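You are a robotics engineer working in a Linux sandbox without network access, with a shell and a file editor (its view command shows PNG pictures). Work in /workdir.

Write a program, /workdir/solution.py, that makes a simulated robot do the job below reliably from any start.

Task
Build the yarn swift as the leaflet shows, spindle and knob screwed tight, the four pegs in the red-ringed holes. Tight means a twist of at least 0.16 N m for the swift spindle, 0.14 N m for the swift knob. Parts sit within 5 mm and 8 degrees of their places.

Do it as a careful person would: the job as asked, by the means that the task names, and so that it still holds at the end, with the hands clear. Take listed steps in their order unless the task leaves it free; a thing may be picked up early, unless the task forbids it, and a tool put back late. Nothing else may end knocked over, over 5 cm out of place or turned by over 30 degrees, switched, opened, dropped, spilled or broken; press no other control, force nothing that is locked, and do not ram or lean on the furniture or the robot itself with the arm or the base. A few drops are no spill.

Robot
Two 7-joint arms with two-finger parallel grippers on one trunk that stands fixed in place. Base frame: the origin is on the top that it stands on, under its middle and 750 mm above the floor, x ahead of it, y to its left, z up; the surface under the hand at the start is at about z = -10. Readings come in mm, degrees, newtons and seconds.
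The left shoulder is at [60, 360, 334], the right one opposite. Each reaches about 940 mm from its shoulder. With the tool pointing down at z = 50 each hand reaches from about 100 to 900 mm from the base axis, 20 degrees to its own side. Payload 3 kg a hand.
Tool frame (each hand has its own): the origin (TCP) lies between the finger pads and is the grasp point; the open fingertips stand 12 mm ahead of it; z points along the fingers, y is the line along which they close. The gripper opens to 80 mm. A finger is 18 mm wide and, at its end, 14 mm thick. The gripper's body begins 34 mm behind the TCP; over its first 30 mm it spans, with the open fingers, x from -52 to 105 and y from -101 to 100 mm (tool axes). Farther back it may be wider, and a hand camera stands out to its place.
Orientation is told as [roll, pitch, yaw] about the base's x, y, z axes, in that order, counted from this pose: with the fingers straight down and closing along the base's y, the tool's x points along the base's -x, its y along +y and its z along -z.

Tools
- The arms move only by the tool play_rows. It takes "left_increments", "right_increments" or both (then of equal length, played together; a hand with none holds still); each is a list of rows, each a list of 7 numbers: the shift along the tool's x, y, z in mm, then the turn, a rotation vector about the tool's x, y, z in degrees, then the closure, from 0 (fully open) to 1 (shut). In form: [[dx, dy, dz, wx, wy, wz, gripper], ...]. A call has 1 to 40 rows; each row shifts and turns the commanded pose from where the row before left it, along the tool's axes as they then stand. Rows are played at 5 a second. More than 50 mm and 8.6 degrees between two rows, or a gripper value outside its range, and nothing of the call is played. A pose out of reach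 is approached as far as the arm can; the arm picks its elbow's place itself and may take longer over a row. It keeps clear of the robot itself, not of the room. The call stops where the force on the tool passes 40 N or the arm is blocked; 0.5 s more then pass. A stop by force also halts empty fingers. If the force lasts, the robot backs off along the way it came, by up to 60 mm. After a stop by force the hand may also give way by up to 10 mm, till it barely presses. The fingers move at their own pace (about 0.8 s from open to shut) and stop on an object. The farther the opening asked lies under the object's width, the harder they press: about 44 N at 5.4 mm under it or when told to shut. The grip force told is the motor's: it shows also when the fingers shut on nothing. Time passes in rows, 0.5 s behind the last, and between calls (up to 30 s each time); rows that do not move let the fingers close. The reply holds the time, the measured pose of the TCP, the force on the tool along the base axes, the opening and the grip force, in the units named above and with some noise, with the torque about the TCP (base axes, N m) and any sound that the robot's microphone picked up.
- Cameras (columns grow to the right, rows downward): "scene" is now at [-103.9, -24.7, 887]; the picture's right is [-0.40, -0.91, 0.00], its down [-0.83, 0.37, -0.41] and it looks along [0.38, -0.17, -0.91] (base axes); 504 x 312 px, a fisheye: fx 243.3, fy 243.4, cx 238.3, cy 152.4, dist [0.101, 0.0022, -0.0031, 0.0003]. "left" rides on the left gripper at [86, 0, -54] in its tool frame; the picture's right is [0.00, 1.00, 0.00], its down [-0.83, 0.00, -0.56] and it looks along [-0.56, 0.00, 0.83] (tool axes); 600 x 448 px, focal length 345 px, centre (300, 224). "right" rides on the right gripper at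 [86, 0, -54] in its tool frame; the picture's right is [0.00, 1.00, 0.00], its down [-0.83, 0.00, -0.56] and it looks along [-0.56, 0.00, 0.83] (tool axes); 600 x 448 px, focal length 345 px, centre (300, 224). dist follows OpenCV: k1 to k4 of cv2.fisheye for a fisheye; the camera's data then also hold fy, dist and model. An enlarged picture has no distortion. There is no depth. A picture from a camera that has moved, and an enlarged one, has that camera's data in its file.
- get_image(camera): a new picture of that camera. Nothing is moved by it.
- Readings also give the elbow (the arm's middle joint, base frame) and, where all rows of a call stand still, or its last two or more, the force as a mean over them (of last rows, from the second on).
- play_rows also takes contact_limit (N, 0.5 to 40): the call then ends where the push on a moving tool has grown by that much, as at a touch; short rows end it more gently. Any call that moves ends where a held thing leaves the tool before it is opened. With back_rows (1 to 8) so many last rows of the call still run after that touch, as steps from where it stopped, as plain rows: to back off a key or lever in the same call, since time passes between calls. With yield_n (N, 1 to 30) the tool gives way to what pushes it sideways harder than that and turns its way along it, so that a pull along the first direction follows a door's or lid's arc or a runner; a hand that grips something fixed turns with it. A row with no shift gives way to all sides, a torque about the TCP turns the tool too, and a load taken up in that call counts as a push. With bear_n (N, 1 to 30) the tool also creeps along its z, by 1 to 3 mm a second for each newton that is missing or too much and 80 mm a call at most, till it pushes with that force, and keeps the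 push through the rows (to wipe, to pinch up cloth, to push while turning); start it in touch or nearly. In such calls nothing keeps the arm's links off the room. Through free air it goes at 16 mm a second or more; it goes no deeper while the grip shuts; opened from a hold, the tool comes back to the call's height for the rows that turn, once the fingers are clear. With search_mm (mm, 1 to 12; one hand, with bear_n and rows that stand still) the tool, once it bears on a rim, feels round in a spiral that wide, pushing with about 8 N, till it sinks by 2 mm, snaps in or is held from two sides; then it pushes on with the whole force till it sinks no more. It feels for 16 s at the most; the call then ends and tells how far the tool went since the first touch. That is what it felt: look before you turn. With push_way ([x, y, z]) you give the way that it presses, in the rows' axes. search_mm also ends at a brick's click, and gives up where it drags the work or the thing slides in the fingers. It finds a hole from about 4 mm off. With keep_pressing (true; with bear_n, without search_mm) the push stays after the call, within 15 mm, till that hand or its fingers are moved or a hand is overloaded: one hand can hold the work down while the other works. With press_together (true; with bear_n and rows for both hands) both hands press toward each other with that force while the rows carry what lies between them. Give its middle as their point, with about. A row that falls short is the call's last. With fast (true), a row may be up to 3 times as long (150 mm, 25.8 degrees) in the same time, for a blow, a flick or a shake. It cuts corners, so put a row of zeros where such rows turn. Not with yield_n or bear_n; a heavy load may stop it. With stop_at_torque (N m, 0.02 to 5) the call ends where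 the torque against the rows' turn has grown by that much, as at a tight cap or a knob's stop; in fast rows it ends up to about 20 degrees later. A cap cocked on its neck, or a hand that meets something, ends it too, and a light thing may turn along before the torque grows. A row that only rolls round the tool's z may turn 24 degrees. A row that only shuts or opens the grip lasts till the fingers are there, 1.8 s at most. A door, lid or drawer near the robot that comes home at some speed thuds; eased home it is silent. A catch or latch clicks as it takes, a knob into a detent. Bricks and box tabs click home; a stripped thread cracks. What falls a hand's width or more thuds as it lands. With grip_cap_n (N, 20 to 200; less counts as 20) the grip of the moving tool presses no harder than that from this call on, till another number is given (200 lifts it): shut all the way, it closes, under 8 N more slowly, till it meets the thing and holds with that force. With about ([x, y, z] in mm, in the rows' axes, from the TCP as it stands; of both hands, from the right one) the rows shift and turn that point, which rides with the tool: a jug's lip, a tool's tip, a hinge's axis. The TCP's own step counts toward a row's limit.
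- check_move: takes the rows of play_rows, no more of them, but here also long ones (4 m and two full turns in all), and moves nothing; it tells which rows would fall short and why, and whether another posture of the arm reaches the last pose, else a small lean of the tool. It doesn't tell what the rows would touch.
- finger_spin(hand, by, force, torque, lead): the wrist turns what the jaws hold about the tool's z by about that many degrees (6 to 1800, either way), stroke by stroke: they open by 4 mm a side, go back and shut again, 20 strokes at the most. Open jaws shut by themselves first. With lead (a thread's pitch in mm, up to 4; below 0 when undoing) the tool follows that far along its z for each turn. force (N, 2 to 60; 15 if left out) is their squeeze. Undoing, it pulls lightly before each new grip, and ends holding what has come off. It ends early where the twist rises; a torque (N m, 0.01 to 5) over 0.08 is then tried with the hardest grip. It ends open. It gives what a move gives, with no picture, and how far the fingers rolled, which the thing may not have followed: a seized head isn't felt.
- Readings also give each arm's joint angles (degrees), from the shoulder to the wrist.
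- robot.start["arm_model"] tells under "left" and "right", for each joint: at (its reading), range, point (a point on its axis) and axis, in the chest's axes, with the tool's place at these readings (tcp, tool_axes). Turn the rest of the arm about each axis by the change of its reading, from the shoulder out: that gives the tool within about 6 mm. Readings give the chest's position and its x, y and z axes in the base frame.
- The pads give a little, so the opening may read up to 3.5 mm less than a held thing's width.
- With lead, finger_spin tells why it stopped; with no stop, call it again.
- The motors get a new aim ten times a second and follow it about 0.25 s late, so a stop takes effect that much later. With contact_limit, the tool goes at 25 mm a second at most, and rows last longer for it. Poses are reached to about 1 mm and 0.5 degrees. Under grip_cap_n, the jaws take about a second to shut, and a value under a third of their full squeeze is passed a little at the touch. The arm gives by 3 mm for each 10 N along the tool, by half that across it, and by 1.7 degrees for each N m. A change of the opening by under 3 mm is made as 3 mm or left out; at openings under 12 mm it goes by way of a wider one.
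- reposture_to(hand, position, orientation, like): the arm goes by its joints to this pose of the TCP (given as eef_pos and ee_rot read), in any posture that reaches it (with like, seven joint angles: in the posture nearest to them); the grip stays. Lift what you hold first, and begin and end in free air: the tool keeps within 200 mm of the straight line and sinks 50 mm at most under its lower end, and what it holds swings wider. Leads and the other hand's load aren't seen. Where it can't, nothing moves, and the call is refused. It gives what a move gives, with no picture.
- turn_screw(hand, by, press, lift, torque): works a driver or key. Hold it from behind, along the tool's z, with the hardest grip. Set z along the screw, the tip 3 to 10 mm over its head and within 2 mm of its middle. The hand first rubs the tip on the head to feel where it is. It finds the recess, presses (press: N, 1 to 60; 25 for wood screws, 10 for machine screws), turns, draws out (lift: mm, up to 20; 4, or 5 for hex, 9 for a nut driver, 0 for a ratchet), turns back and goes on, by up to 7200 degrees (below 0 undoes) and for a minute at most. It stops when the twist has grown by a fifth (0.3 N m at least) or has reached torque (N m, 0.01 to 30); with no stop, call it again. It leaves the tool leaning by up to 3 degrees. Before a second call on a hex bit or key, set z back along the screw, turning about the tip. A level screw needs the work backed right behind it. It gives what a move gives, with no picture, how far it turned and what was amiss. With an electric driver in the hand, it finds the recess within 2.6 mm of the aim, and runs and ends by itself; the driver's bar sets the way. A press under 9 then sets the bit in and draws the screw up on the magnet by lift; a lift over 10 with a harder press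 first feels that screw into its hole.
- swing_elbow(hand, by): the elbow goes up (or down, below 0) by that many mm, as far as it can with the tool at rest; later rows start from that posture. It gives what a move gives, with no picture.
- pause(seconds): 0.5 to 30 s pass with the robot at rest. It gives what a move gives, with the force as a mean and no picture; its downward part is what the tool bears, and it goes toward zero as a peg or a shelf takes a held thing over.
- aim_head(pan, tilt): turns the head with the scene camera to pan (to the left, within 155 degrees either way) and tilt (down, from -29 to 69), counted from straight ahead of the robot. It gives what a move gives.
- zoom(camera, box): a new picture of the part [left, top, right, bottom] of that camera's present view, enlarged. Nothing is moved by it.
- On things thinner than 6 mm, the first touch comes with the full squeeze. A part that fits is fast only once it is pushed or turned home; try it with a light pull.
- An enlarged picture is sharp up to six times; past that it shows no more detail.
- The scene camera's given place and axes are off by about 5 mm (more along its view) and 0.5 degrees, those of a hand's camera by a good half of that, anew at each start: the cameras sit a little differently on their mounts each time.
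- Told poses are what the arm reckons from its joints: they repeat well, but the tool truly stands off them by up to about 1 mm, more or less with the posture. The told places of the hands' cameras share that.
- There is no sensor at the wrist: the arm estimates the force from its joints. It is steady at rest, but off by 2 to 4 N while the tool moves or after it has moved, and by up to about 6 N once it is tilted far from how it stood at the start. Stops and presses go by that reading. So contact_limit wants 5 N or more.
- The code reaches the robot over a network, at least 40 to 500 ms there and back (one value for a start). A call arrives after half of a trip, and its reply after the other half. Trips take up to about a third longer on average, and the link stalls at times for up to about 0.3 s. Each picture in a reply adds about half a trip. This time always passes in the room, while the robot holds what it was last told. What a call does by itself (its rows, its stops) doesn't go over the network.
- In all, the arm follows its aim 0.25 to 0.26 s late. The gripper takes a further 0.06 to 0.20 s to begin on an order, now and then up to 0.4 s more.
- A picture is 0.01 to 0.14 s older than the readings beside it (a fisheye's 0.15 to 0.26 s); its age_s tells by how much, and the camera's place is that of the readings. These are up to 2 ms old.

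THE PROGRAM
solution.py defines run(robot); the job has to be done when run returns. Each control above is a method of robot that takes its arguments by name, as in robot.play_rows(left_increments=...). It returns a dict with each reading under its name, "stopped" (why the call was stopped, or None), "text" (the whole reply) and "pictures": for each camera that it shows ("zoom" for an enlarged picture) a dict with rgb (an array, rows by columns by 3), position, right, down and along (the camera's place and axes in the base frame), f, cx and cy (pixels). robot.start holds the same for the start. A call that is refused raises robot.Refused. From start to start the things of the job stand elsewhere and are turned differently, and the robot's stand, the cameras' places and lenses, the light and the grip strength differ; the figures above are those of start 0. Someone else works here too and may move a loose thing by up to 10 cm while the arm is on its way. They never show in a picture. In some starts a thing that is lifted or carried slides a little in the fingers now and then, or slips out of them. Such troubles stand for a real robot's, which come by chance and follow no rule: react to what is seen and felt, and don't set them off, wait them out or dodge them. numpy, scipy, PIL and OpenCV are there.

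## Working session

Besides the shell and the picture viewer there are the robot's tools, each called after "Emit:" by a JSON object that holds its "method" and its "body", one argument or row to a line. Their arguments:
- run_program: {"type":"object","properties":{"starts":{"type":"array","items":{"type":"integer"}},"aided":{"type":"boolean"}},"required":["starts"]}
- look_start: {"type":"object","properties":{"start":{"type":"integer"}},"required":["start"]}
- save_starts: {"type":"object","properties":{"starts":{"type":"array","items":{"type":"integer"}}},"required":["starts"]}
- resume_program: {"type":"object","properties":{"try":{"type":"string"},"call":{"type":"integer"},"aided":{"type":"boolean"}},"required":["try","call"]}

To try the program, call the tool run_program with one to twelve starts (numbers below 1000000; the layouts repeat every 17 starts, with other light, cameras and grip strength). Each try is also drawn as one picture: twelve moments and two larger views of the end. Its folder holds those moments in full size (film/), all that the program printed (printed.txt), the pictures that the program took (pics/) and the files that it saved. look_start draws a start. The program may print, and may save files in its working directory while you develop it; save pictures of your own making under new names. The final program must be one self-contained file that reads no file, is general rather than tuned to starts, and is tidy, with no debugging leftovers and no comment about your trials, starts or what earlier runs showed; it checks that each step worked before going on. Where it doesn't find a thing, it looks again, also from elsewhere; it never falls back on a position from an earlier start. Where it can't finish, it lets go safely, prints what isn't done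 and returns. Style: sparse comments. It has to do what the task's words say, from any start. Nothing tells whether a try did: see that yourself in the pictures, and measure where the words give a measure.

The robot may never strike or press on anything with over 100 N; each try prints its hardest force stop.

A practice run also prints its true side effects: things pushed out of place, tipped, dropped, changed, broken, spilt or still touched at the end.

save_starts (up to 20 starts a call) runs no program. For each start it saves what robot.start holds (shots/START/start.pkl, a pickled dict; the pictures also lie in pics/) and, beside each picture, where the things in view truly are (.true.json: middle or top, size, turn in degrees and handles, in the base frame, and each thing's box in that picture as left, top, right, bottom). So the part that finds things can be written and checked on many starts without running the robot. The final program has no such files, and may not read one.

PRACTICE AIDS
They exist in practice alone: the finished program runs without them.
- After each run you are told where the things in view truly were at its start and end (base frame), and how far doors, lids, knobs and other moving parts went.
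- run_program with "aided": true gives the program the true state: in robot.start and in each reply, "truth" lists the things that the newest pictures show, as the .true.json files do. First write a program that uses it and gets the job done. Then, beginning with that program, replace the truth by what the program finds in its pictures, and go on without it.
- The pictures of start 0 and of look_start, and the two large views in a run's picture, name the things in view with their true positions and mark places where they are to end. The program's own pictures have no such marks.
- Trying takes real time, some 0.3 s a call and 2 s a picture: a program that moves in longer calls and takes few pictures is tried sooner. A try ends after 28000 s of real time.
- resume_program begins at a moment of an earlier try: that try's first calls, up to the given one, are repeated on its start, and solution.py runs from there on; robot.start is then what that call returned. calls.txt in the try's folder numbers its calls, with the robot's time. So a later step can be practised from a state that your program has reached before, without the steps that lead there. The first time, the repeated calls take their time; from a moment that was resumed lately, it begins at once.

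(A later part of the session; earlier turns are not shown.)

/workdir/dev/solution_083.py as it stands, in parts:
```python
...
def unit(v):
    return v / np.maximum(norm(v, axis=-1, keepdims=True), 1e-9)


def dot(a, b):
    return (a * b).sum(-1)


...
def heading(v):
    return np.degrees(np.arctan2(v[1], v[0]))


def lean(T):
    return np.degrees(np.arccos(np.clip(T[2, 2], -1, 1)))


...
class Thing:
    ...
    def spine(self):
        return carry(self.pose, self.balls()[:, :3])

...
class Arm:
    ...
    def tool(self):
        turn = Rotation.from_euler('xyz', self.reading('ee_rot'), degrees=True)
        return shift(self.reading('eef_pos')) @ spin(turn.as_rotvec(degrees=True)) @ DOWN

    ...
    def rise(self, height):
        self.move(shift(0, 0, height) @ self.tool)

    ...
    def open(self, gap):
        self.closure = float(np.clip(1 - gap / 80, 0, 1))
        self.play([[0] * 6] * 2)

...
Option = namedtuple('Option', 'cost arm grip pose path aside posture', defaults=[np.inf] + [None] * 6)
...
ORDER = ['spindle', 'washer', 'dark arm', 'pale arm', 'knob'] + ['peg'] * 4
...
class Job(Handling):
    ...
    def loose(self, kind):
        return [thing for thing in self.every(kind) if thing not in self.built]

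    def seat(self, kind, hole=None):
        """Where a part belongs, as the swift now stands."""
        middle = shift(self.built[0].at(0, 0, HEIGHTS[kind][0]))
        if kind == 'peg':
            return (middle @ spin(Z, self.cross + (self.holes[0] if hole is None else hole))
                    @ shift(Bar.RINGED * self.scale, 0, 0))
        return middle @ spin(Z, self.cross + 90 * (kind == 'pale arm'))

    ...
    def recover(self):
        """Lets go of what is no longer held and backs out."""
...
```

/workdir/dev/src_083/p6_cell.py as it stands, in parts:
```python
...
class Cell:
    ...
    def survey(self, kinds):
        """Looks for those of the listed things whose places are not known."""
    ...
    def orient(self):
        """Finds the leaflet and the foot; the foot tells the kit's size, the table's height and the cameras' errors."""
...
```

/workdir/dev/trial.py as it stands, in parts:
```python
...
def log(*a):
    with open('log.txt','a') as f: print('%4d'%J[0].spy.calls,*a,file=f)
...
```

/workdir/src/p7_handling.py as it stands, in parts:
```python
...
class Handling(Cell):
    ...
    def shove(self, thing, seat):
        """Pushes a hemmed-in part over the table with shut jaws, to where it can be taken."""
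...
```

```bash
cd /workdir && cat dev/trial.py && cat src/p5_arm.py
```

```text
"""Practice wrapper: logs what the job does, saves small copies of the fitted pictures."""
exec(open('/workdir/dev/env.py').read()); exec(open('/workdir/dev/aid.py').read())
import os,traceback,builtins
np.set_printoptions(precision=1,suppress=True,linewidth=200)
LOG=[]; J=[None]; STOP=dict(setbacks=99,built=99)
class Halt(Exception): pass
def log(*a):
    with open('log.txt','a') as f: print('%4d'%J[0].spy.calls,*a,file=f)
def wrap(cls,name,before=None,after=None):
    f=getattr(cls,name)
    def g(self,*a,**k):
        m=before(self,*a,**k) if before else None
        r=f(self,*a,**k)
        if after: after(self,m,r,*a,**k)
        return r
    setattr(cls,name,g)
def d6(T): return np.r_[T[:3,3],rotvec(T)]
_init=Setback.__init__
def _sb(self,*a): Exception.__init__(self,*a); log('SETBACK',*a); keep(J[0]); STOP['setbacks']-=1
Setback.__init__=_sb
wrap(Job,'orient',None,lambda s,m,r:log('orient',round(s.table,1),round(s.scale,3),s.built[0].spot,[np.r_[(a.mount_error@a.mount-a.mount)[:3,3],rotvec(a.mount_error)*10] for a in s.arms]))
wrap(Job,'calibrate',None,lambda s,m,r,a,f:log(' cal',a.name,r and '%s %.3f %.2f'%(r.spot,r.scale,r.score)))
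wrap(Job,'track',lambda s,a,t:(t.middle,t.score),lambda s,m,r,a,t:log(' track',a.name[0],t.form,bool(r),'%.2f>%.2f'%(m[1],t.score),t.middle,t.middle-m[0]))
wrap(Job,'inspect',lambda s,a,*v:a.hold,lambda s,m,r,a,*v:log(' inspect'+'2'*len(v),a.load.kind,'%.2f'%a.load.score,d6(a.hold@inv(m))))
wrap(Job,'watch',lambda s,a,k:(s.seat(k),s.cross),lambda s,m,r,a,k:log(' watch',k,'%.2f'%FIT[0],(s.seat(k)-m[0])[:2,3],'%.1f'%(s.cross-m[1]),'dz %.1f'%(r[1]-m[0])[2,3]))
wrap(Job,'measure',None,lambda s,m,r,v,seat,t,*h:log(' measure',t.kind,'%.2f %.1f'%(t.score,r),'true',true_proud(s,t,seat)))
wrap(Arm,'lower',None,lambda s,m,r,*a:log(' short %.1f'%r))
def true_proud(s,t,seat):
    key={'washer':'brass','peg':'skein'}.get(t.kind,t.kind.split()[0]); T=[u for u in getattr(s.spy,'truth',[]) if key in u['name']]
    if not T: return None
    u=min(T,key=lambda u:norm(u['centre']-seat[:3,3]))
    return '%.1f'%(u['centre'][2]-seat[2,3]-s.scale*(22 if t.is_bar else t.shape.h[-1])/2),u['tilt']
wrap(Job,'take',lambda s,t,o:log('take',t.kind,o.arm.name,'cost %.0f'%o.cost,'tilt %.0f'%lean(o.pose@o.grip.pose@DOWN),'grip %d skew %d'%([np.allclose(o.grip.pose,g.pose) for g in grips(t)].index(True),o.grip.skew),o.path[0],o.posture.round()))
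wrap(Job,'insert',lambda s,t,o,*a:log('insert',t.kind,o.arm.name,'cost %.0f'%o.cost,o.path[0],o.posture.round()))
wrap(Job,'close_on',None,lambda s,m,r,a,t,g:log(' gap %.1f of %.1f'%(a.gap,g.width),a.reading('gripper_force'),a.reading('wrist_force')))
wrap(Job,'hand_over',lambda s,a:log('hand_over',a.name))
wrap(Job,'set_down',lambda s,a,*x:log('set_down',a.name))
wrap(Job,'choose_cross',None,lambda s,m,r:log('cross',s.cross,r))
wrap(Job,'twist',lambda s,a,t:s.spy.calls,lambda s,m,r,a,t:log(' twist %.2f'%r,(s.spy.calls-m)//6))
def _added(s,m,r,k):
    log('ADDED',k,'t=%.0f'%s.readings['time'])
    if len(s.built)>STOP['built']: raise Halt
wrap(Job,'add',None,_added)
def _rec(s):
    if STOP['setbacks']<0: raise Halt
wrap(Job,'recover',_rec)
FIT=[0]; GAP={}; _fit=fit
def fit(view,things,spread,reach,pivot,solids=(),starts=(np.eye(4),)):
    move,score=_fit(view,things,spread,reach,pivot,solids,starts); FIT[0]=score
    if view.size[0]<1000 and score>=getattr(view,'best',0):
        view.best=score; im=rgb_of(view).copy()
        for t in things: im=draw(view,im,view.expected_edges(t,list(solids),move),1,(0,200,255))
        Image.fromarray(im).save('v/%04d.jpg'%J[0].spy.calls,quality=80)
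    return move,score
def keep(job): pickle.dump(snapshot(job),open('s/%04d.pkl'%job.spy.calls,'wb'))
RESUME=[]
_jinit=Job.__init__
def _ji(self,robot):
    if RESUME or 'left' not in robot.start.get('pictures',{}):
        pics={n:robot.get_image(camera=n)['pictures'][n] for n in SIDES}
        robot.start=dict(robot.pause(seconds=.5),pictures=pics)
    _jinit(self,robot); J[0]=self; os.makedirs('v',exist_ok=True); os.makedirs('s',exist_ok=True); self.spy=spy=spy_on(self)
    if RESUME: restore(self,state_at(*RESUME)); spy.calls=RESUME[1]+3
    def call(name,**k):
        keep(self)
        try: r=spy(name,**k)
        except robot.Refused as e: log('  refused',name,str(e)[:150]); raise
        if r.get('stopped'): log('  stopped',name,r['stopped'][11:].replace(' hand','').replace('the ','')[:36])
        for a in self.arms:
            if a.load and a.closure==1 and abs(a.gap-GAP.get(a.name,0))>1.2: log('  GAP',a.name,a.load.kind,GAP.get(a.name),a.gap,name,a.tool[:3,3])
            GAP[a.name]=a.gap
        for line in r['text'].split('\n'):
            if 'sound' in line or 'heard' in line: log('  ',line[:150])
        return r
    self.call=call
Job.__init__=_ji
_run=run
def run(robot):
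    try: _run(robot)
    except Halt: pass
    except Exception: log(traceback.format_exc()); raise
    try: verdict(robot)
    except Exception as e: builtins.print('no verdict',repr(e)[:50])
    L=open('log.txt').read().split('\n')
def verdict(robot):
    T=robot.get_image(camera='scene').get('truth'); j=J[0]
    if not T or len(j.built)<10: return
    foot=[t for t in T if 'foot' in t['name']][0]; z0=foot['foot_top_z'][0]; out=[]
    for key,h in (('spindle',118.5),('brass',143.3),('dark',156.3),('pale',156.3),('knob',187.3),('skein',209.3)):
        for t in T:
            if key in t['name']: out.append('%s %.0f/%.0f/%d'%(key[:2],norm(np.subtract(t['centre'],foot['centre'])[:2])-(key=='skein')*140*j.scale,t['centre'][2]-z0-h*j.scale,t['tilt']))
    log('VERDICT',*out)
wrap(Job,'turn_cross',lambda s,t:s.cross,lambda s,m,r,t:log('turn_cross',r,'%.0f>%.0f'%(m,s.cross)))
_clings=Job.clings
def _cl(arm,peg):
    r=_clings(arm,peg); log(' clings',r,'%.2f'%FIT[0],d6(inv(arm.tool)@MOVE[0]@arm.tool)); return r
Job.clings=staticmethod(_cl)
MOVE=[0]; _fit2=fit
def fit(*a,**k):
    r=_fit2(*a,**k); MOVE[0]=r[0]; return r
wrap(Job,'rock',lambda s,a,p,an:log('rock',an))
wrap(Job,'ease_out',lambda s,a,b:len(a.trail),lambda s,m,r,a,b:len(a.trail)>m and log('ease_out',a.trail[-1]-a.tool[:3,3]))
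def _refined(s,m,r,v,t,solids,reach,*st):
    if reach==7:
        log('  close',t.form,'%.2f>%.2f'%(t.score,r.score),r.middle,'moved %.1f lean %.0f'%(norm(r.middle-t.middle),lean(r.pose)))
wrap(Job,'refine',None,_refined)
wrap(Job,'shove',lambda s,t,seat:log('shove',t.kind,t.middle),lambda s,m,r,t,seat:log('shoved',t.middle))
wrap(Job,'descend',lambda s,t,o:o.grip.opening or log(' push',o.arm.name,o.aside,'cost %.0f'%o.cost,d6(o.pose@o.grip.pose@DOWN)))

# ---------------------------------------------------------------- one arm

def shortest_way(postures, passable):
    """Indices that lead from the first posture to the second, or None; legs are only checked when needed."""
    length, checked = norm((postures[:, None] - postures) * [1, 1, 1, 1, .6, .6, .3], axis=-1) + 15, set()
    while True:
        before = dijkstra(length, indices=0, return_predecessors=True)[1]
        if before[1] < 0:
            return None
        way = [1]
        while way[0]:
            way.insert(0, before[way[0]])
        legs = set(zip(way, way[1:])) - checked
        if not legs:
            return way
        checked |= legs
        for i, j in legs:
            if not passable(postures[i], postures[j]):
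                length[i, j] = length[j, i] = np.inf


class Arm:
    def __init__(self, cell, name):
        self.cell, self.name, self.side = cell, name, SIDES[name]
        self.linkage = Linkage(self.side)
        self.closure = float(np.clip(1 - self.gap / 80, 0, 1))
        self.load, self.hold, self.grip = None, None, None
        self.trail, self.barred, self.last_route = [], [], []
        picture = cell.robot.start['pictures'][name]
        self.lens = {key: picture[key] for key in ('f', 'cx', 'cy')}
        self.size = np.array(picture['rgb'].shape[1::-1])
        self.mount = inv(self.tool) @ frame(picture['position'], picture['along'], np.array(picture['right']))
        self.mount_error = np.eye(4)

    def reading(self, key):
        return np.array(self.cell.readings[f'{self.name}_{key}'], float)

    @property
    def other(self):
        return next(arm for arm in self.cell.arms if arm is not self)

    @property
    def joints(self):
        return self.reading('joint angles')

    @property
    def gap(self):
        return float(self.reading('finger_gap'))

    @property
    def tool(self):
        turn = Rotation.from_euler('xyz', self.reading('ee_rot'), degrees=True)
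        return shift(self.reading('eef_pos')) @ spin(turn.as_rotvec(degrees=True)) @ DOWN

    @property
    def gripping(self):
        return self.closure == 1 and self.gap > 4

    @property
    def keep_out(self):
        return [(pose, half, radius - min(3 * self.cell.setbacks, 15)) for pose, half, radius in KEEP_OUT[self.side]]

    def tool_balls(self):
        load = [place_balls(self.hold, self.load.balls())] if self.load else []
        return np.vstack([HAND_BALLS, finger_balls(self.gap), *load])

    def body(self, q=None):
        links, tool = self.linkage.balls(self.joints if q is None else q)
        return np.vstack([links[0], place_balls(tool[0], self.tool_balls())])

    # planning

    def crowding(self, q, carried, solids, other):
        """For each posture and ball: 0 with all the room it wants, 1 at a touch."""
        links, tool = self.linkage.balls(q)
        balls = np.hstack([links[:, 2:], place_balls(tool, carried)])
        room = np.minimum(solid_distance(balls[..., :3], solids), ball_distance(balls, other) - 10)
        first, last = links.shape[1] - 2, links.shape[1] - 2 + len(HAND_BALLS)
        room[:, first:] = np.minimum(room[:, first:], ball_distance(balls[:, first:], links[:, :3]) - 15)
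        room[:, :last] = np.minimum(room[:, :last], balls[:, :last, 2] - self.cell.table)
        return np.maximum(1 - (room - balls[..., 3]) / balls[..., 4], 0)

    def reach(self, path, gap, solids, limit=np.inf, other=None, rolling=False):
        """The cost of running the tool through the poses of `path`, and the posture to begin in."""
        carried, solids = np.vstack([HAND_BALLS, finger_balls(gap)] + [ROLLING_BALLS] * rolling), solids + self.keep_out
        poses = [path[-1]] + [T for a, b in zip(path[::-1], path[-2::-1]) for T in between(a, b, 40, 20)[1:]]
        balls = place_balls(np.array(poses), carried)
        if (solid_distance(balls[..., :3], solids) - balls[..., 3] < .1 * balls[..., 4]).any():
            return np.inf, None
        q = self.linkage.postures(path[-1])
        q = q[np.argsort(strain(q))]
        q = q[np.unique(np.round(q[:, [0, 2]] / 25), axis=0, return_index=True)[1]] if len(q) else q
        q = q[np.argsort(strain(q))][:8]
        q = q[strain(q) < limit]
        if not len(q):
            return np.inf, None
        track, cost = [q], strain(q)
        for T in poses[1:]:
            q, miss = self.linkage.follow(q, T)
            swing = abs(q - track[-1]).max(1)
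            cost = np.maximum(cost, strain(q) + np.where((miss < .5) & (swing < 30), 0, np.inf))
            track.append(q)
        other = self.other.body(REST) if other is None else other
        crowding = self.crowding(np.vstack(track), carried, solids, other).reshape(len(track), len(q), -1).max(0)
        cost = cost + 10 * (crowding ** 2).sum(1) + np.where(crowding.max(1) < .9, 0, np.inf)
        return cost.min() + 40 * sum(near(T, old, 60, 20) for T in path for old in self.barred), q[cost.argmin()]

    def route(self, goal, floor, avoid):
        """Postures that lead to `goal` through free air."""
        carried, solids, other = self.tool_balls(), self.cell.solids() + self.keep_out, self.other.body()
        nodes = [self.joints, goal]
        for q, slant in itertools.product(nodes[:2], (0, 1)):
            T = self.linkage.chain(q)[2][0]
            for distance in (40, 80, 120, 160, 200, 240):
                q = self.linkage.follow(np.atleast_2d(q),
                                        shift(distance * unit(Z + slant * outward(T[:3, 3]))) @ T)[0][0]
                nodes.append(q)
        for q1, (q2, q4), share in itertools.product(
                range(-30, 91, 30), ((-35, 138), (-10, 118), (-25, 110)), (0, .5, 1)):
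            nodes.append([q1, q2, 0, q4, 0, 180 - q2 - q4, goal[6] + share * (self.joints[6] - goal[6])])

        def tightness(track):
            balls = place_balls(self.linkage.chain(track)[2], carried)
            depth = floor - (balls[..., 2] - balls[..., 3]).min(1)
            return np.column_stack([self.crowding(track, carried, solids, other), depth / 60])

        def passable(a, b):
            track = np.linspace(a, b, 2 + int(abs(a - b).max() / 3))
            return all(abs(track - q).max(1).min() > 4 for q in avoid) and (tightness(track) <= allowed).all()

        nodes, dice = np.array([*nodes, *self.last_route]), np.random.default_rng(0)
        allowed = np.maximum(tightness(nodes[:2]).max(0) + .05, .3)
        for scatter in (12, 25, 50, 0):
            usable = np.isfinite(strain(nodes)) & (tightness(nodes) <= allowed).all(1)
            nodes = nodes[usable | (np.arange(len(nodes)) < 2)]
            way = shortest_way(nodes, passable)
            if way:
                return nodes[way]
            nodes = np.vstack([nodes, *(nodes[:2, None] + dice.normal(0, scatter, (2, 60, 7)))])
        raise Setback(f'no free way for the {self.name} arm')

    # moving

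    def travel(self, goal):
        """Goes to a posture, above all that stands on the table."""
        self.retreat()
        self.barred.append(self.linkage.chain(goal)[2][0])
        avoid, start = [], self.joints
        for _ in range(3):
            way = self.route(goal, self.cell.floor, avoid)
            steps = [q for a, b in zip(way, way[1:]) for q in np.linspace(a, b, 2 + int(abs(a - b)[:6].max() / 45))[1:]]
            for q in steps:
                if not self.reposture(q):
                    avoid.append((self.joints + q) / 2)
                    break
            else:
                self.barred.pop()
                self.last_route = way
                self.play([[0] * 6])
                return
        if abs(self.joints - start).max() < 1:
            self.creep(self.route(REST, self.cell.floor, [])[1])
        raise Setback(f'the {self.name} arm found no way')

    def creep(self, q):
        """Goes by rows some way toward a posture, out of a spot where joint moves are refused."""
        way = q - self.joints
        track = np.linspace(self.joints, self.joints + way * 30 / max(abs(way).max(), 30), 31)
        self.trace(self.linkage.chain(track)[2], contact_limit=12)

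    def reposture(self, q):
        T = self.linkage.chain(q)[2][0]
        angles = Rotation.from_matrix((T @ DOWN)[:3, :3]).as_euler('xyz', degrees=True)
        try:
            reply = self.cell.call('reposture_to', hand=self.name, position=T[:3, 3].tolist(),
                                   orientation=angles.tolist(), like=q.tolist())
        except self.cell.robot.Refused:
            return False
        if reply['stopped']:
            raise Setback(f'the {self.name} arm was stopped on its way ({reply["stopped"]})')
        return abs(self.joints - q).max() < 25

    @property
    def parked(self):
        return abs(self.joints - REST).max() < 6

    def park(self):
        if not self.parked:
            self.travel(REST)

    def visit(self, goal):
        self.other.park()
        self.travel(goal)

    def play(self, rows, **options):
        """Plays rows of shift and turn at the present closure; tells why they stopped, if they did."""
        rows = [[*map(float, row), self.closure] for row in rows]
        for first in range(0, len(rows), 40):
            reply = self.cell.call('play_rows', **{f'{self.name}_increments': rows[first:first + 40]}, **options)
            if reply['stopped']:
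                return reply['stopped']
        return None

    def move(self, goal, step=30., **options):
        """Moves the tool in a straight line."""
        return self.trace(between(self.tool, goal, step, 7), **options)

    def trace(self, poses, **options):
        steps = [inv(a) @ b for a, b in zip(poses, poses[1:])]
        return self.play([[*T[:3, 3], *rotvec(T)] for T in steps] + [[0] * 6], **options)

    def go(self, goal, touch=10., exact=False):
        """Moves through air that should be free, and makes sure of arriving."""
        for _ in range(3):
            if near(self.tool, goal, *((.2, .15) if exact else (1.5, 1))):
                return
            start = self.tool
            if self.move(goal, contact_limit=touch):
                back = start[:3, 3] - self.tool[:3, 3]
                self.move(shift(unit(back) * min(norm(back), 10)) @ self.tool)
                break
        if not near(self.tool, goal, 2, 1.5):
            self.barred.append(goal)
            raise Setback(f'the {self.name} hand did not get through')

    def lower(self, goal, force):
        """Moves slowly down to a pose, or till something keeps on bearing the tool; tells how far short it stays."""
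        short = np.inf
        while True:
            stopped = self.move(goal, 1.5, contact_limit=force)
            before, short = short, self.tool[2, 3] - goal[2, 3]
            if not stopped or short < 1.5 or short > before - .7:
                return min(short, before)

    def rise(self, height):
        self.move(shift(0, 0, height) @ self.tool)

    def retreat(self):
        """Goes back through the points that were marked on the way in."""
        while self.trail:
            self.move(shift(self.trail.pop() - self.tool[:3, 3]) @ self.tool, 15)

    def roll(self, angle, sink=0., **options):
        """Turns the tool clockwise about its own axis."""
        count = 1 + int(abs(angle) / 22)
        return self.play([[0, 0, sink / count, 0, 0, angle / count]] * count, **options)

    def wind(self, reading):
        self.roll(self.side * (self.joints[6] - reading))

    @property
    def roll_left(self):
        return self.side * (self.joints[6] - STROKE[self.side][1])

    def turn_about(self, point, angle, sink=0.):
        """Turns the tool clockwise about the upright line through a point."""
        self.trace([shift(point - t * sink * Z) @ spin(Z, -t * angle) @ shift(-point) @ self.tool
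                    for t in np.linspace(0, 1, 2 + int(abs(angle) / 8))])

    def open(self, gap):
        self.closure = float(np.clip(1 - gap / 80, 0, 1))
        self.play([[0] * 6] * 2)

    def shut(self, cap=200.):
        self.closure = 1.
        self.play([[0] * 6] * 3, grip_cap_n=cap)

    # looking

    def faces(self, point):
        p = carry(inv(self.tool @ self.mount), point)
        return (abs(p[:2]) < .9 * p[2] * self.size / 2 / self.lens['f']).all()

    def look(self, points=None, margin=15.):
        """A picture from the hand's camera, enlarged on the given points."""
        tool = self.tool
        box = np.array([[0, 0], self.size])
        if points is not None:
            p = carry(inv(tool @ self.mount), np.atleast_2d(points))
            depth = np.maximum(p[:, 2:], 30)
            uv = ([self.lens['cx'], self.lens['cy']]
                  + self.lens['f'] * (p[:, :2] + margin * np.array([[[-1]], [[1]]])) / depth)
            low, high = np.clip(uv.min((0, 1)), 0, self.size), np.clip(uv.max((0, 1)), 0, self.size)
            half = self.size / 2 * max(((high - low) / self.size).max(), .22)
            middle = np.clip((low + high) / 2, half, self.size - half)
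            box = np.array([middle - half, middle + half])
        picture = self.cell.zoom(self.name, box)
        links = np.vstack([self.body()[:5], self.other.body()[:LINK_BALLS + len(HAND_BALLS)]])
        fingers = [solid for arm in self.cell.arms for solid in place_solids(arm.tool, finger_solids(arm.gap))]
        return View(picture, tool @ self.mount_error @ inv(tool), FIXTURES + fingers + ball_solids(links))


def adjust_mount(foot, sights, lens, gap):
    """Fits the foot and the error of a hand camera's mount to pictures of the foot and, last, of the finger pads.

    The unknowns: the foot's move (7), the mount's error (6) and the arm's drift at the far height (2).
    """
    def observe(x, start, chosen):
        for tool, view, far in chosen:
            def move(y):
                y = y + start
                subject = tool if far is None else shift(*(far * y[13:]), 0) @ nudge(foot.pose, y[:7])
                return inv(nudge(tool @ shift(lens), y[7:13])) @ subject
            edges = carry_edges(move(x), pad_edges(gap)) if far is None else view.expected_edges(foot, [], move(x))
            yield view, edges, lambda y: view.pixels(carry(move(y) @ inv(move(x)), edges[:, :3]))

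    def improve(start, chosen, spread, reach):
        x, score = solve(lambda x: observe(x, start, chosen), spread, reach)
        return start + x, score

    x, spread = np.zeros(15), [15, 15, 8, 0, 0, 0, .03, 3, 3, 3, .25, .25, .25, .5, .5]
    for reach in (20, 8, 4):
        x, _ = improve(x, sights[:-1], spread, reach)
    both = np.concatenate([sights[0][0][:3, 2], np.eye(15)[9, 3:]])
    x, _ = max((improve(x + depth * both, sights[-1:], [0] * 7 + [1] * 3 + [0] * 5, 2) for depth in range(-12, 13, 2)),
               key=lambda option: option[1])
    for reach in (3, 1.5):
        x, score = improve(x, sights, spread, reach)
    return foot.moved(nudge(foot.pose, x[:7]), score), nudge(shift(lens), x[7:13])
```

```bash
cd /workdir && cmp solution.py dev/solution_083.py && cat > dev/shovetest2.py <<'EOF'
exec(open('/workdir/dev/trial.py').read())
SIDE=[0]
_reach=Arm.reach
def reach(self,path,gap,*a,**k):
    if gap==0 and SIDE[0] and abs(dot(unit(path[-1][:3,3]-path[-2][:3,3]),path[-1][:3,1]))<.5: return np.inf,None
    return _reach(self,path,gap,*a,**k)
Arm.reach=reach
def _run(robot):
    job=Job(robot)
    for arm in job.arms: arm.rise(max(340-arm.tool[2,3],0))
    job.orient(); job.recover(); job.survey(ORDER)
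    pushing=job.pushing
    for kind,angle,length,SIDE[0] in (('spindle',0,140,1),('spindle',180,140,1),('spindle',0,90,0),('spindle',90,50,0),('knob',None,90,0),('knob',None,90,1),('washer',None,50,0),('dark arm',0,50,0)):
        pick=lambda:max(job.loose(kind),key=lambda t:lean(t.pose))
        thing=pick(); span=(thing.spine[-1]-thing.spine[0])[:2]
        Job.pushing=lambda j,t,p,s: pushing(t,p,s) if abs(norm(p)-length)<1 and (angle is None or abs((heading(p)-heading(span)-angle+180)%360-180)<1) else Option()
        log('TEST',kind,angle,length,SIDE,'heading %.0f lean %.0f'%(heading(span),lean(thing.pose)))
        try: job.shove(thing,job.seat(kind))
        except Setback: pass
        job.recover(); job.survey(ORDER); t=pick()
        log('RESULT',t.middle,'heading %.0f lean %.0f'%(heading(t.spine[-1]-t.spine[0]),lean(t.pose)))
EOF
cat dev/env.py; cp dev/shovetest2.py solution.py; cat src/p6_cell.py
```

```text
import glob,sys,json,time,pickle
sys.path.insert(0,'/workdir/dev')
for _f in sorted(glob.glob('/workdir/src/p*.py')): exec(compile(open(_f).read(),_f,'exec'))
from io_ import load
from PIL import Image
def draw(view,rgb,edges,k=2,colour=(0,255,255)):
    im=rgb if rgb.shape[1]!=view.size[0] or k==1 else cv2.resize(rgb,None,fx=k,fy=k,interpolation=cv2.INTER_CUBIC)
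    for u,v in view.pixels(edges[:,:3]):
        cv2.circle(im,(int(((u+.5)*k-.5)*8),int(((v+.5)*k-.5)*8)),8,colour,-1,cv2.LINE_AA,3)
    return im
def sheet(ims,cols,out,scale=1):
    h=max(i.shape[0] for i in ims);w=max(i.shape[1] for i in ims)
    W=np.zeros((((len(ims)+cols-1)//cols)*h,cols*w,3),np.uint8)
    for j,i in enumerate(ims): W[j//cols*h:j//cols*h+i.shape[0],j%cols*w:j%cols*w+i.shape[1]]=i
    if scale!=1: W=cv2.resize(W,None,fx=scale,fy=scale,interpolation=cv2.INTER_AREA)
    Image.fromarray(W).save(out)

# ---------------------------------------------------------------- the robot and what it knows

AREA = np.array([(-200., -900.), (850., 900.)])
# The table stands in a corner of the room.
WALLS = [brick((TOP[0] - 20, -2000, -500), (900, 2000, 2000)), brick((-900, -1500, -500), (900, -TOP[1] - 250, 2000))]
LIKELY, SURE = .36, .47


class Cell:
    def __init__(self, robot):
        self.robot, self.readings = robot, robot.start
        self.things, self.built, self.stands, self.mirages = [], [], [], []
        self.lost, self.top, self.walls = {}, None, []
        self.table, self.scale, self.floor = -5., 1., 300.
        self.head_error, self.setbacks = np.eye(4), 0
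        self.arms = [Arm(self, name) for name in SIDES]

    def call(self, name, **arguments):
        reply = getattr(self.robot, name)(**arguments)
        if 'left_eef_pos' in reply:
            self.readings = reply
            for arm in self.arms:
                if arm.load:
                    arm.load.pose = arm.tool @ arm.hold
        return reply

    def zoom(self, camera, corners):
        return self.call('zoom', camera=camera, box=np.round(corners).astype(int).ravel().tolist())['pictures']['zoom']

    def seen_solids(self, skip=()):
        return FIXTURES + [solid for thing in self.things if thing not in skip for solid in thing.solids()]

    def solids(self, skip=()):
        return self.seen_solids([*skip] + [arm.load for arm in self.arms]) + self.stands + self.walls

    def on_table(self, points, margin=0.):
        return (abs(carry(inv(self.top), points)) < TOP - margin)[..., :2].all(-1)

    def park(self):
        for arm in sorted(self.arms, key=lambda arm: -arm.side * arm.tool[1, 3]):
            arm.park()

    def overview(self):
        """The table from the head, put together from enlarged pictures."""
        self.park()
        self.call('aim_head', pan=0, tilt=68)
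        whole = self.call('get_image', camera='scene')['pictures']['scene']
        size, middle = np.array(whole['rgb'].shape[1::-1]), np.array([whole['cx'], whole['cy']])
        boxes = [(-.9, -.7, .9, .45)] + [(u - .28, v - .19, u + .28, v + .19) for u in (-.5, .5, 0) for v in (.2, -.15)]
        picture = dict(whole, f=850., cx=850., cy=650., rgb=np.zeros((1050, 1700, 3), np.uint8))
        for box in boxes:
            part = self.zoom('scene', np.clip(middle + whole['f'] * np.reshape(box, (2, 2)), 0, size))
            k = picture['f'] / part['f']
            warp = np.array([[k, 0, picture['cx'] - .5 - k * (part['cx'] - .5)],
                             [0, k, picture['cy'] - .5 - k * (part['cy'] - .5)]])
            cv2.warpAffine(part['rgb'], warp, (1700, 1050), picture['rgb'], cv2.INTER_LINEAR, cv2.BORDER_TRANSPARENT)
        return View(picture, self.head_error, [solid for arm in self.arms for solid in ball_solids(arm.body())])

    def vantage(self, point, distance):
        """The arm and the posture that suit best for a look at a point."""
        best, solids = (np.inf, None, None), self.solids()
        around = [solid for solid in solids if solid_distance(point, [solid]) > 0]
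        for slant, turn, arm in itertools.product((25, 12, 40), range(0, 360, 45), self.arms):
            extra = .3 * abs(slant - 25) + 3 * arm.parked
            camera = shift(point) @ spin(Z, turn) @ DOWN @ spin(Y, -slant) @ shift(0, 0, -distance) @ spin(Z, 90)
            if extra < best[0] and solid_distance(np.linspace(point, camera[:3, 3], 40)[4:], around).min() > 12:
                cost, q = arm.reach([camera @ inv(arm.mount)], 80, solids, best[0] - extra)
                best = cheapest([best, (cost + extra, arm, q)])
        return best[1:]

    def peer(self, point, distance):
        """Aims a hand's camera at a point; returns that arm, or None where neither can."""
        for _ in range(3):
            arm, q = self.vantage(point, distance)
            with suppress(Setback):
                if arm:
                    arm.visit(q)
                return arm
        return None

    def outlooks(self, spots=()):
        """Pictures of the table: from a hand at the given spots, from the head, then piece by piece from the hands."""
        def glances(points):
            for point in points:
                arm = self.peer(np.append(point[:2], self.table + 50), 420)
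                if arm:
                    yield arm.look()

        yield from glances(spots)
        view = self.overview()
        if self.top is None:
            self.top = find_top(view)
            self.walls = place_solids(self.top, WALLS)
        yield view
        yield from glances(carry(self.top, [(x, y, 0) for y in (0, -430, 430) for x in (150, -200)]))

    def refine(self, view, thing, solids, reach, starts=(np.eye(4),)):
        """A copy of a loose thing, moved to where it fits the picture best."""
        unsteady = thing.kind in ('peg', 'leaflet') or thing.kind == 'knob' and lean(thing.pose) > 45
        rise, tip = (4, 6) if thing.form in ('peg', 'washer') else (.4, 1 if unsteady else .1)
        growth = 0 if self.built else .05
        pivot = shift(*thing.middle[:2], self.table if growth else thing.spot[2])
        spread = [reach * 2, reach * 2, rise, tip, tip, 4, growth]
        return thing.moved(*fit(view, [thing], spread, reach, pivot, solids, starts))

    def candidates(self, view, kind, rest, solids, area=AREA, count=10):
        """The likeliest places of a kind of thing that rests in a given way, the best first."""
        form, T, step, slack = rest
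        coarse, spots = (np.mgrid[area[0, 0]:area[1, 0]:pitch, area[0, 1]:area[1, 1]:pitch, :1].reshape(3, -1).T
                         + self.table * Z for pitch in (20, 1.3 * slack))
        coarse = coarse[self.on_table(coarse, 35) & view.frames(coarse, -20)] + 12 * Z
        seen = cKDTree(coarse[~view.hides(coarse + unit(view.eye - coarse) * 15, view.blockers + solids), :2])
        thing = Thing(kind, form, scaled(T, self.scale), self.scale)

        def free(points):
            return (seen.query(points[..., :2], distance_upper_bound=25)[0] < 25) & self.on_table(points, 45)

        spots = spots[free(spots)]
        if not thing.is_bar:
            moves = search(view, thing, np.arange(0, 360, step), spots, slack, count)
        elif lean(T) < 45:
            rings = [T[:3, 3] for T in search(view, Thing('ring', 'ring', np.eye(4), self.scale), [0], spots, 2., 40)]
            rings.sort(key=lambda ring: -redness(view, ring + 22 * self.scale * Z, self.scale))
            moves = [T for ring in rings[:count // 2]
                     for T in search(view, thing, np.arange(0, 360, step), ring[None], slack, 1)]
        else:
            streaks = find_streaks(view, self.table + 18, self.scale,
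                                   lambda grid: free(grid) & (solid_distance(grid, solids) > 8))
            moves = [move for T in streaks for turn in range(0, 360, step)
                     for move in search(view, thing, heading(T[:3, 0]) + turn + np.arange(-8, 9),
                                        spots[norm(spots - T[:3, 3], axis=1) < 70], slack, 4)]
        sizes = (.95, 1, 1.05) if not self.built else (1,)
        found = [self.refine(view, thing.moved(move * [size, size, size, 1]), solids, 2 * slack)
                 for move in moves for size in sizes]
        for guess in found:
            edges = guess.edges(view.eye, 6)[:, :3]
            shown = view.frames(edges) & ~view.hides(edges, view.blockers + solids)
            others = solids if form in STANDS else solids + self.stands
            apart = (solid_distance(guess.middle, others) > 7
                     and (solid_distance(edges, others) < -3).sum() < .15 * len(edges))
            guess.score *= apart and self.on_table(guess.middle, 35) and shown.mean() ** .4
        return sorted((guess for guess in found if guess.score > LIKELY), key=lambda guess: -guess.score)

    def track(self, arm, thing):
        """Brings a loose thing's pose up to date with the hand's camera; returns the picture if it was seen."""
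        solids, guesses = self.seen_solids([thing]), [thing]
        for guess in guesses:
            view = arm.look(guess.spine, 45)
            found = self.refine(view, guess, solids, 7)
            if found.score <= SURE:  # a stronger line close by may have drawn the outline aside
                found = self.refine(view, guess, solids, 7, [shift(5 * way) for way in (X, Y, -X, -Y)])
                found.score -= .1
            if (found.score > SURE
                    and view.hides(found.spine + 25 * unit(view.eye - found.spine), view.blockers).mean() < .6):
                thing.form, thing.pose, thing.score = found.form, found.pose, found.score
                return view
            if guess is thing:
                area = thing.middle[:2] + [[-270], [270]]
                guesses += self.guesses(arm.look(thing.middle, 190), thing.kind, RESTS[thing.kind], solids, area, 6)[:2]
        return None

    def guesses(self, view, kind, rests, solids, area=AREA, count=10):
        found = [(guess.score + .1 * (rest is RESTS[kind][0])
                  - norm(guess.middle - self.lost.get(kind, guess.middle)) / 2500, guess)
                 for rest in rests for guess in self.candidates(view, kind, rest, solids, area, count)]
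        return [guess for _, guess in sorted(found, key=lambda entry: -entry[0])]

    def discover(self, view, kind, rests):
        """A thing of this kind that the picture suggests and a close look bears out, and the arm that looked."""
        tried = 0
        for guess in self.guesses(view, kind, rests, self.seen_solids()):
            if tried < 2 and not any(old.form == guess.form and norm(old.middle - guess.middle) < 30
                                     for old in self.mirages):
                tried += 1
                self.mirages.append(guess)
                arm = self.peer(guess.middle, 300)
                close = arm and self.track(arm, guess)
                if close:
                    guess.paleness = paleness(close, guess)
                    return self.mirages.pop(), arm
        return None, None

    def survey(self, kinds):
        """Looks for those of the listed things whose places are not known."""
        views, fresh = [], self.outlooks([*self.lost.values()])

        def pictures():
            yield from list(views)
            for view in fresh:
                views.append(view)
                yield view

        for count, kind in enumerate(kinds, 1):
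            if len(self.every(kind)) != kinds[:count].count(kind) - 1:
                continue
            rounds = [RESTS[kind]] if kind in self.lost else [RESTS[kind][:1], RESTS[kind]]
            for view, rests in ((view, rests) for rests in rounds for view in pictures()):
                thing, arm = self.discover(view, kind, rests)
                if thing:
                    self.things.append(thing)
                    self.stands = [stand for stand in self.stands if norm(stand[0][:2, 3] - thing.spot[:2]) > 8]
                    self.lost.pop(kind, None)
                    if kind in kinds[count:]:
                        views.insert(0, arm.look())
                    break

    def leave_stand(self, thing):
        self.stands += place_solids(thing.pose, STANDS.get(thing.form, []), thing.scale)
        thing.form = thing.kind

    def forget(self, thing):
        self.leave_stand(thing)
        self.things.remove(thing)
        self.lost[thing.kind] = thing.middle
        self.mirages = []

    def every(self, kind):
        return [thing for thing in self.things if thing.kind == kind]

    def find_foot(self, view, foot, within, solids):
        area = foot.spot[:2] + [[-within], [within]]
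        return next(iter(self.candidates(view, 'foot', RESTS['foot'][0], solids, area, 4)), None)

    def orient(self):
        """Finds the leaflet and the foot; the foot tells the kit's size, the table's height and the cameras' errors."""
        self.things, self.head_error, sighted = [], np.eye(4), {}
        for view in self.outlooks():
            for kind in [kind for kind in ('leaflet', 'foot') if kind not in sighted]:
                for guess in self.candidates(view, kind, RESTS[kind][0], self.seen_solids())[:1]:
                    if guess.score > SURE:
                        self.things.append(guess)
                        sighted[kind] = view.eye
            if len(sighted) == 2:
                break
        if 'foot' not in sighted:
            raise Setback('the foot was not found')
        foot, eye = self.every('foot')[0], sighted['foot']
        measures = [measure for measure in (self.calibrate(arm, foot) for arm in self.arms) if measure]
        if not measures:
            raise Setback('the foot is out of reach')
        self.table, self.scale = np.mean([(measure.spot[2], measure.scale) for measure in measures], axis=0)
        seen = eye + (foot.spot - eye) * self.scale / foot.scale
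        for leaflet in self.every('leaflet'):
            if (sighted['leaflet'] == eye).all():
                leaflet.pose = shift(*(measures[-1].spot - foot.spot)[:2], 0) @ leaflet.pose
        foot.pose, foot.scale = shift(*measures[-1].spot[:2], self.table), self.scale
        if eye[2] > 750:
            self.head_error = shift(foot.spot - seen)
        self.built, self.floor = [foot], self.table + 140

    def calibrate(self, arm, foot):
        """Measures the foot and how the hand's camera really sits, from two heights and four rolls of the wrist."""
        top = foot.at(0, 0, 70)
        options = []
        for slant, turn, roll in itertools.product((0, 12, 24, -15, -30), (0, -40, 40), (0, 180)):
            aim = (shift(top) @ spin(Z, heading(top - arm.linkage.shoulder) + turn)
                   @ spin(Y, slant) @ spin(Z, roll) @ DOWN)
            cost, q = arm.reach([aim @ shift(0, 0, -230), aim @ shift(0, 0, -80)], 24, self.solids(), rolling=True)
            options.append((cost + .2 * abs(slant - 12 * (self.setbacks % 3)), q))
        cost, q = min(options, key=lambda option: option[0])
        if cost == np.inf:
            return None
        arm.mount_error = np.eye(4)
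        arm.open(24)
        arm.visit(np.append(q[:6], 90))
        foot, sights = self.find_foot(arm.look(foot.middle, 150), foot, 40, []), []
        if not foot or foot.score < SURE:
            raise Setback('the foot is not where it was seen')
        for far, reading in ((1, 90), (1, -90), (0, -180), (0, 0)):
            arm.wind(reading)
            if len(sights) == 2:
                arm.go(arm.tool @ shift(0, 0, 150), 15)
            arm.play([[0] * 6])
            sights.append((arm.tool, arm.look(foot.middle, 105), far))
        sights.append((arm.tool, arm.look(carry(arm.tool, pad_edges(arm.gap)[:, :3]), 12), None))
        foot, arm.mount_error = adjust_mount(foot, sights, arm.mount[:3, 3], arm.gap)
        if foot.score < SURE:
            raise Setback(f'the {arm.name} camera could not be set true')
        return foot
```

Emit:
{"method": "run_program", "body": {
  "starts": [284],
  "aided": true
}}

```text
start 284: the program ran to its end; ended at 601 s after 356 calls; force stops 0; side effects: none; picture: runs/091_start284/film.png
truly, at the start (base frame, mm): limestone swift foot middle [311.0, 92.0, 28.0], turned -90.0 degrees; brass washer middle [360.0, -97.0, 18.0], turned -81.0 degrees; dark swift arm middle [322.0, 238.0, 3.0], turned -6.0 degrees; pale swift arm middle [544.0, 365.0, 3.0], turned 4.0 degrees; skein peg middle [239.0, -98.0, 56.0], turned -122.0 degrees; skein peg middle [211.0, -141.0, 56.0], turned -122.0 degrees; skein peg middle [184.0, -184.0, 56.0], turned -122.0 degrees; skein peg middle [156.0, -228.0, 56.0], turned -122.0 degrees; swift spindle middle [464.0, -186.0, 10.0], turned 93.0 degrees; swift knob middle [539.0, 61.0, 10.0], turned -107.0 degrees; leaflet middle [740.0, -190.0, 118.0],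 turned -91.0 degrees; washer block middle [360.0, -97.0, 8.0], turned -81.0 degrees
truly, at the end (base frame, mm): limestone swift foot middle [311.0, 92.0, 28.0], turned -90.0 degrees; brass washer middle [334.0, -114.0, 18.0], turned -75.0 degrees; dark swift arm middle [322.0, 238.0, 3.0], turned -6.0 degrees; pale swift arm middle [544.0, 365.0, 3.0], turned 4.0 degrees; skein peg middle [239.0, -98.0, 56.0], turned -122.0 degrees; skein peg middle [211.0, -141.0, 56.0], turned -122.0 degrees; skein peg middle [184.0, -184.0, 56.0], turned -122.0 degrees; skein peg middle [156.0, -228.0, 56.0], turned -122.0 degrees; swift spindle middle [525.0, -266.0, 10.0], turned -4.0 degrees; swift knob middle [647.0, 167.0, 10.0], turned -107.0 degrees; washer block middle [335.0, -113.0, 8.0], turned -79.0 degrees; peg block middle [197.0, -163.0, 3.0], turned -122.0 degrees; leaflet middle [740.0, -190.0, 118.0], turned -91.0 degrees
```

```bash
cd /workdir && cp dev/solution_083.py solution.py && grep -v "close\| cal" runs/091_start284/log.txt | cut -c1-170 | tail -80
```

```text
  59 orient -8.2 1.025 [311.7  92.7  -8.2] [array([-0.9, -2.2, -0.7, -3.8,  2.1,  2.1]), array([ 2. , -0.2, -2. ,  2.2,  0.6, -1.4])]
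  76  track l spindle True 0.57>0.75 [ 464.5 -186.2   10.1] [ 2.1  1.8 -0.1]
  79  track l washer on block True 0.52>0.78 [359.7 -97.    6.1] [-0.4  1.4  0. ]
  87  track r dark arm True 0.66>0.81 [322.4 238.2   3.3] [-0.2 -1.1  0.1]
  95  track l pale arm True 0.56>0.83 [544.1 364.6   3.2] [-3.7 -2.2  0.1]
  98  track l knob True 0.54>0.73 [539.1  61.   10.2] [-2.3  1.4  0. ]
 101  track l peg in block True 0.59>0.59 [238.6 -97.9  64.5] [3.  0.8 0. ]
 105  track l peg in block True 0.75>0.61 [ 156.5 -227.5   64.6] [0.3 0.4 0.1]
 109  track l peg in block True 0.52>0.75 [ 184.1 -184.3   64.4] [ 0.  0. -0.]
 113  track l peg in block True 0.71>0.73 [ 211.3 -140.9   64.4] [-0.2 -0.1 -0.1]
 113 TEST spindle 0 140 [1] heading -87 lean 90
 113 shove spindle [ 464.5 -186.2   10.1]
 113  push right [   6.5 -139.8    0. ] cost 191 [460.3 -96.3  18.1   0.    0.    2.7]
 122  track r spindle True 0.75>0.77 [ 465.  -186.4   10.1] [ 0.5 -0.3 -0.1]
 124  track r spindle True 0.77>0.75 [ 465.  -186.7   10.3] [-0.1 -0.2  0.3]
 132 shoved [ 471.9 -326.8   11.9]
 156  track r spindle True 0.55>0.80 [ 464.2 -327.7   10.1] [ 3.6  1.2 -0.1]
 156 RESULT [ 464.2 -327.7   10.1] heading -96 lean 90
 156 TEST spindle 180 140 [1] heading -96 lean 90
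 156 shove spindle [ 464.2 -327.7   10.1]
 156  push right [ 14.1 139.3   0. ] cost 191 [ 455.2 -417.2   18.1   -0.    -0.    -5.8]
 160  track r spindle True 0.80>0.71 [ 464.  -327.    10.1] [-0.2  0.7 -0. ]
 162  track r spindle True 0.71>0.65 [ 463.9 -327.5   10. ] [-0.1 -0.5 -0.1]
 170 shoved [ 477.8 -186.8   10.3]
 196  track l spindle True 0.62>0.71 [ 477.9 -188.1   10. ] [-0.3 -0.4 -0.1]
 196 RESULT [ 477.9 -188.1   10. ] heading -96 lean 90
 196 TEST spindle 0 90 [0] heading -96 lean 90
 196 shove spindle [ 477.9 -188.1   10. ]
 196  push right [ -9.2 -89.5   0. ] cost 123 [487.1 -98.6  18.    0.    0.   84.2]
 212 shoved [ 469.5 -278.2    9.9]
 235  track r spindle True 0.52>0.74 [ 472.7 -260.7   10.2] [ 3.1  2.1 -0. ]
 235 RESULT [ 472.7 -260.7   10.2] heading -96 lean 90
 235 TEST spindle 90 50 [0] heading -96 lean 90
 235 shove spindle [ 472.7 -260.7   10.2]
 235  push right [49.8 -4.9  0. ] cost 83 [ 428.9 -256.4   18.2   -0.     0.   174.4]
 239  track r spindle True 0.74>0.80 [ 472.4 -261.2   10. ] [-0.2 -0.5 -0.2]
 241  track r spindle True 0.80>0.72 [ 472.6 -261.2   10. ] [ 0.1  0.  -0. ]
 248 shoved [ 521.7 -265.6    9.9]
 264  track l spindle False 0.40>0.40 [  44.1 -249.8   10.2] [0. 0. 0.]
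 282  track r spindle True 0.52>0.77 [ 526.  -265.8   10.1] [ 2.6  1.7 -0.1]
 282 RESULT [ 526.  -265.8   10.1] heading -94 lean 90
 282 TEST knob None 90 [0] heading -176 lean 0
 282 shove knob [539.1  61.   10.2]
 282  push left [39.3 80.9  0. ] cost 92 [ 520.7   23.2   18.2    0.    -0.  -115.9]
 291  track l knob True 0.73>0.67 [538.9  60.9   9.6] [-0.2 -0.1 -0.7]
 294  track l knob False 0.67>0.67 [538.9  60.9   9.6] [0. 0. 0.]
 294 SETBACK the knob is not seen where it was
 302  track l knob True 0.62>0.74 [584.5 104.5  10.2] [ 0.3 -0.5 -0. ]
 302 RESULT [584.5 104.5  10.2] heading 165 lean 0
 302 TEST knob None 90 [1] heading 165 lean 0
 302 shove knob [584.5 104.5  10.2]
 302  push left [63.2 64.1  0. ] cost 110 [555.   74.6  18.2   0.    0.  -44.6]
 306  track l knob True 0.74>0.64 [584.5 104.1  10. ] [ 0.  -0.3 -0.2]
 308  track l knob True 0.64>0.70 [584.9 104.5   9.8] [ 0.4  0.3 -0.1]
 315 shoved [647.9 168.7  10. ]
 325  track l knob True 0.50>0.69 [647.2 167.4  10. ] [-0.2  0.  -0.1]
 325 RESULT [647.2 167.4  10. ] heading 39 lean 0
 325 TEST washer None 50 [0] heading 0 lean 0
 325 shove washer [359.7 -97.    6.1]
 325  push right [-43.3 -25.    0. ] cost 52 [408.2 -69.   14.1   0.   -0.   30. ]
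 334  track r washer on block True 0.78>0.76 [360.2 -97.4   6. ] [ 0.5 -0.4 -0.1]
 336  track r washer on block True 0.76>0.77 [360.1 -97.2   6.2] [-0.   0.1  0.2]
 343 shoved [ 316.8 -122.    18.8]
 355  track r washer on block True 0.68>0.68 [ 334.2 -113.5    6.1] [ 1.2 -1.2  0.1]
 355 RESULT [ 334.2 -113.5    6.1] heading 0 lean 0
 355 TEST dark arm 0 50 [0] heading -6 lean 0
 355 shove dark arm [322.4 238.2   3.3]
 355 shoved [322.4 238.2   3.3]
 355 RESULT [322.4 238.2   3.3] heading -6 lean 0
```

```bash
cd /workdir && cmp solution.py dev/solution_083.py && cat dev/pz.py dev/zl.py; sed -n '286,298p' runs/091_start284/calls.txt | cut -c1-220; ls runs/091_start284/v | sed -n '1,200p' | tr '\n' ' '; python -B dev/zl.py 091 286 303
```

```text
"""python dev/pz.py RUN first last cols scale -> /tmp/s.png : the program's zoom pictures by call number"""
import sys,glob,cv2,numpy as np
run,a,b,cols,k=sys.argv[1],int(sys.argv[2]),int(sys.argv[3]),int(sys.argv[4]),float(sys.argv[5])
d=glob.glob(f'/workdir/runs/{run}*')[0]
calls=[int(l.split()[0]) for l in open(d+'/calls.txt') if l.split()[-1]=='zoom']
fs=sorted(glob.glob(d+'/pics/*_zoom.png'),key=lambda f:int(f.split('/')[-1].split('_')[0]))
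print(len(calls),len(fs)); ims=[]
for c,f in zip(calls[::-1],fs[::-1]):
    if a<=c<=b:
        im=cv2.resize(cv2.imread(f),(int(600*k),int(448*k)),interpolation=cv2.INTER_AREA); cv2.putText(im,str(c),(4,16),0,.6,(0,255,255),2); ims.insert(0,im)
while len(ims)%cols: ims.append(ims[0]*0)
cv2.imwrite('/tmp/s.png',np.vstack([np.hstack(ims[i:i+cols]) for i in range(0,len(ims),cols)]))
"""python dev/zl.py RUN first last : call numbers and camera places of the zooms"""
import glob,json,sys
d=glob.glob(f'/workdir/runs/{sys.argv[1]}*')[0]
calls=[int(l.split()[0]) for l in open(d+'/calls.txt') if l.split()[-1]=='zoom']
fs=sorted(glob.glob(d+'/pics/*_zoom.json'),key=lambda f:int(f.split('/')[-1].split('_')[0]))
print(' '.join('%d:%s%s'%(c,[round(x) for x in json.load(open(f))['position']],'*'*(json.load(open(f))['f']<380)) for c,f in zip(calls,fs) if int(sys.argv[2])<=c<=int(sys.argv[3])).replace(', ',','))
286 462.0 s reposture_to
287 462.9 s play_rows
288 464.8 s reposture_to
289 466.7 s reposture_to
290 467.5 s play_rows
291 467.7 s zoom
292 473.1 s play_rows
293 473.2 s zoom
294 473.7 s zoom
295 478.3 s play_rows
296 480.8 s play_rows
297 483.3 s reposture_to
298 484.2 s play_rows
0022.jpg 0045.jpg 0076.jpg 0079.jpg 0087.jpg 0095.jpg 0098.jpg 0101.jpg 0102.jpg 0105.jpg 0106.jpg 0109.jpg 0110.jpg 0113.jpg 0122.jpg 0124.jpg 0139.jpg 0156.jpg 0160.jpg 0162.jpg 0177.jpg 0193.jpg 0196.jpg 0219.jpg 0235.jpg 0239.jpg 0241.jpg 0255.jpg 0263.jpg 0264.jpg 0282.jpg 0291.jpg 0293.jpg 0294.jpg 0299.jpg 0302.jpg 0306.jpg 0308.jpg 0322.jpg 0325.jpg 0334.jpg 0336.jpg 0351.jpg 0355.jpg 291:[558,100,244] 293:[558,100,134] 294:[558,100,134]* 299:[717,61,422]* 302:[710,104,282]
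```

```bash
cd /workdir && python -B dev/pz.py 091 291 302 3 0.7
```

```text
96 96
```

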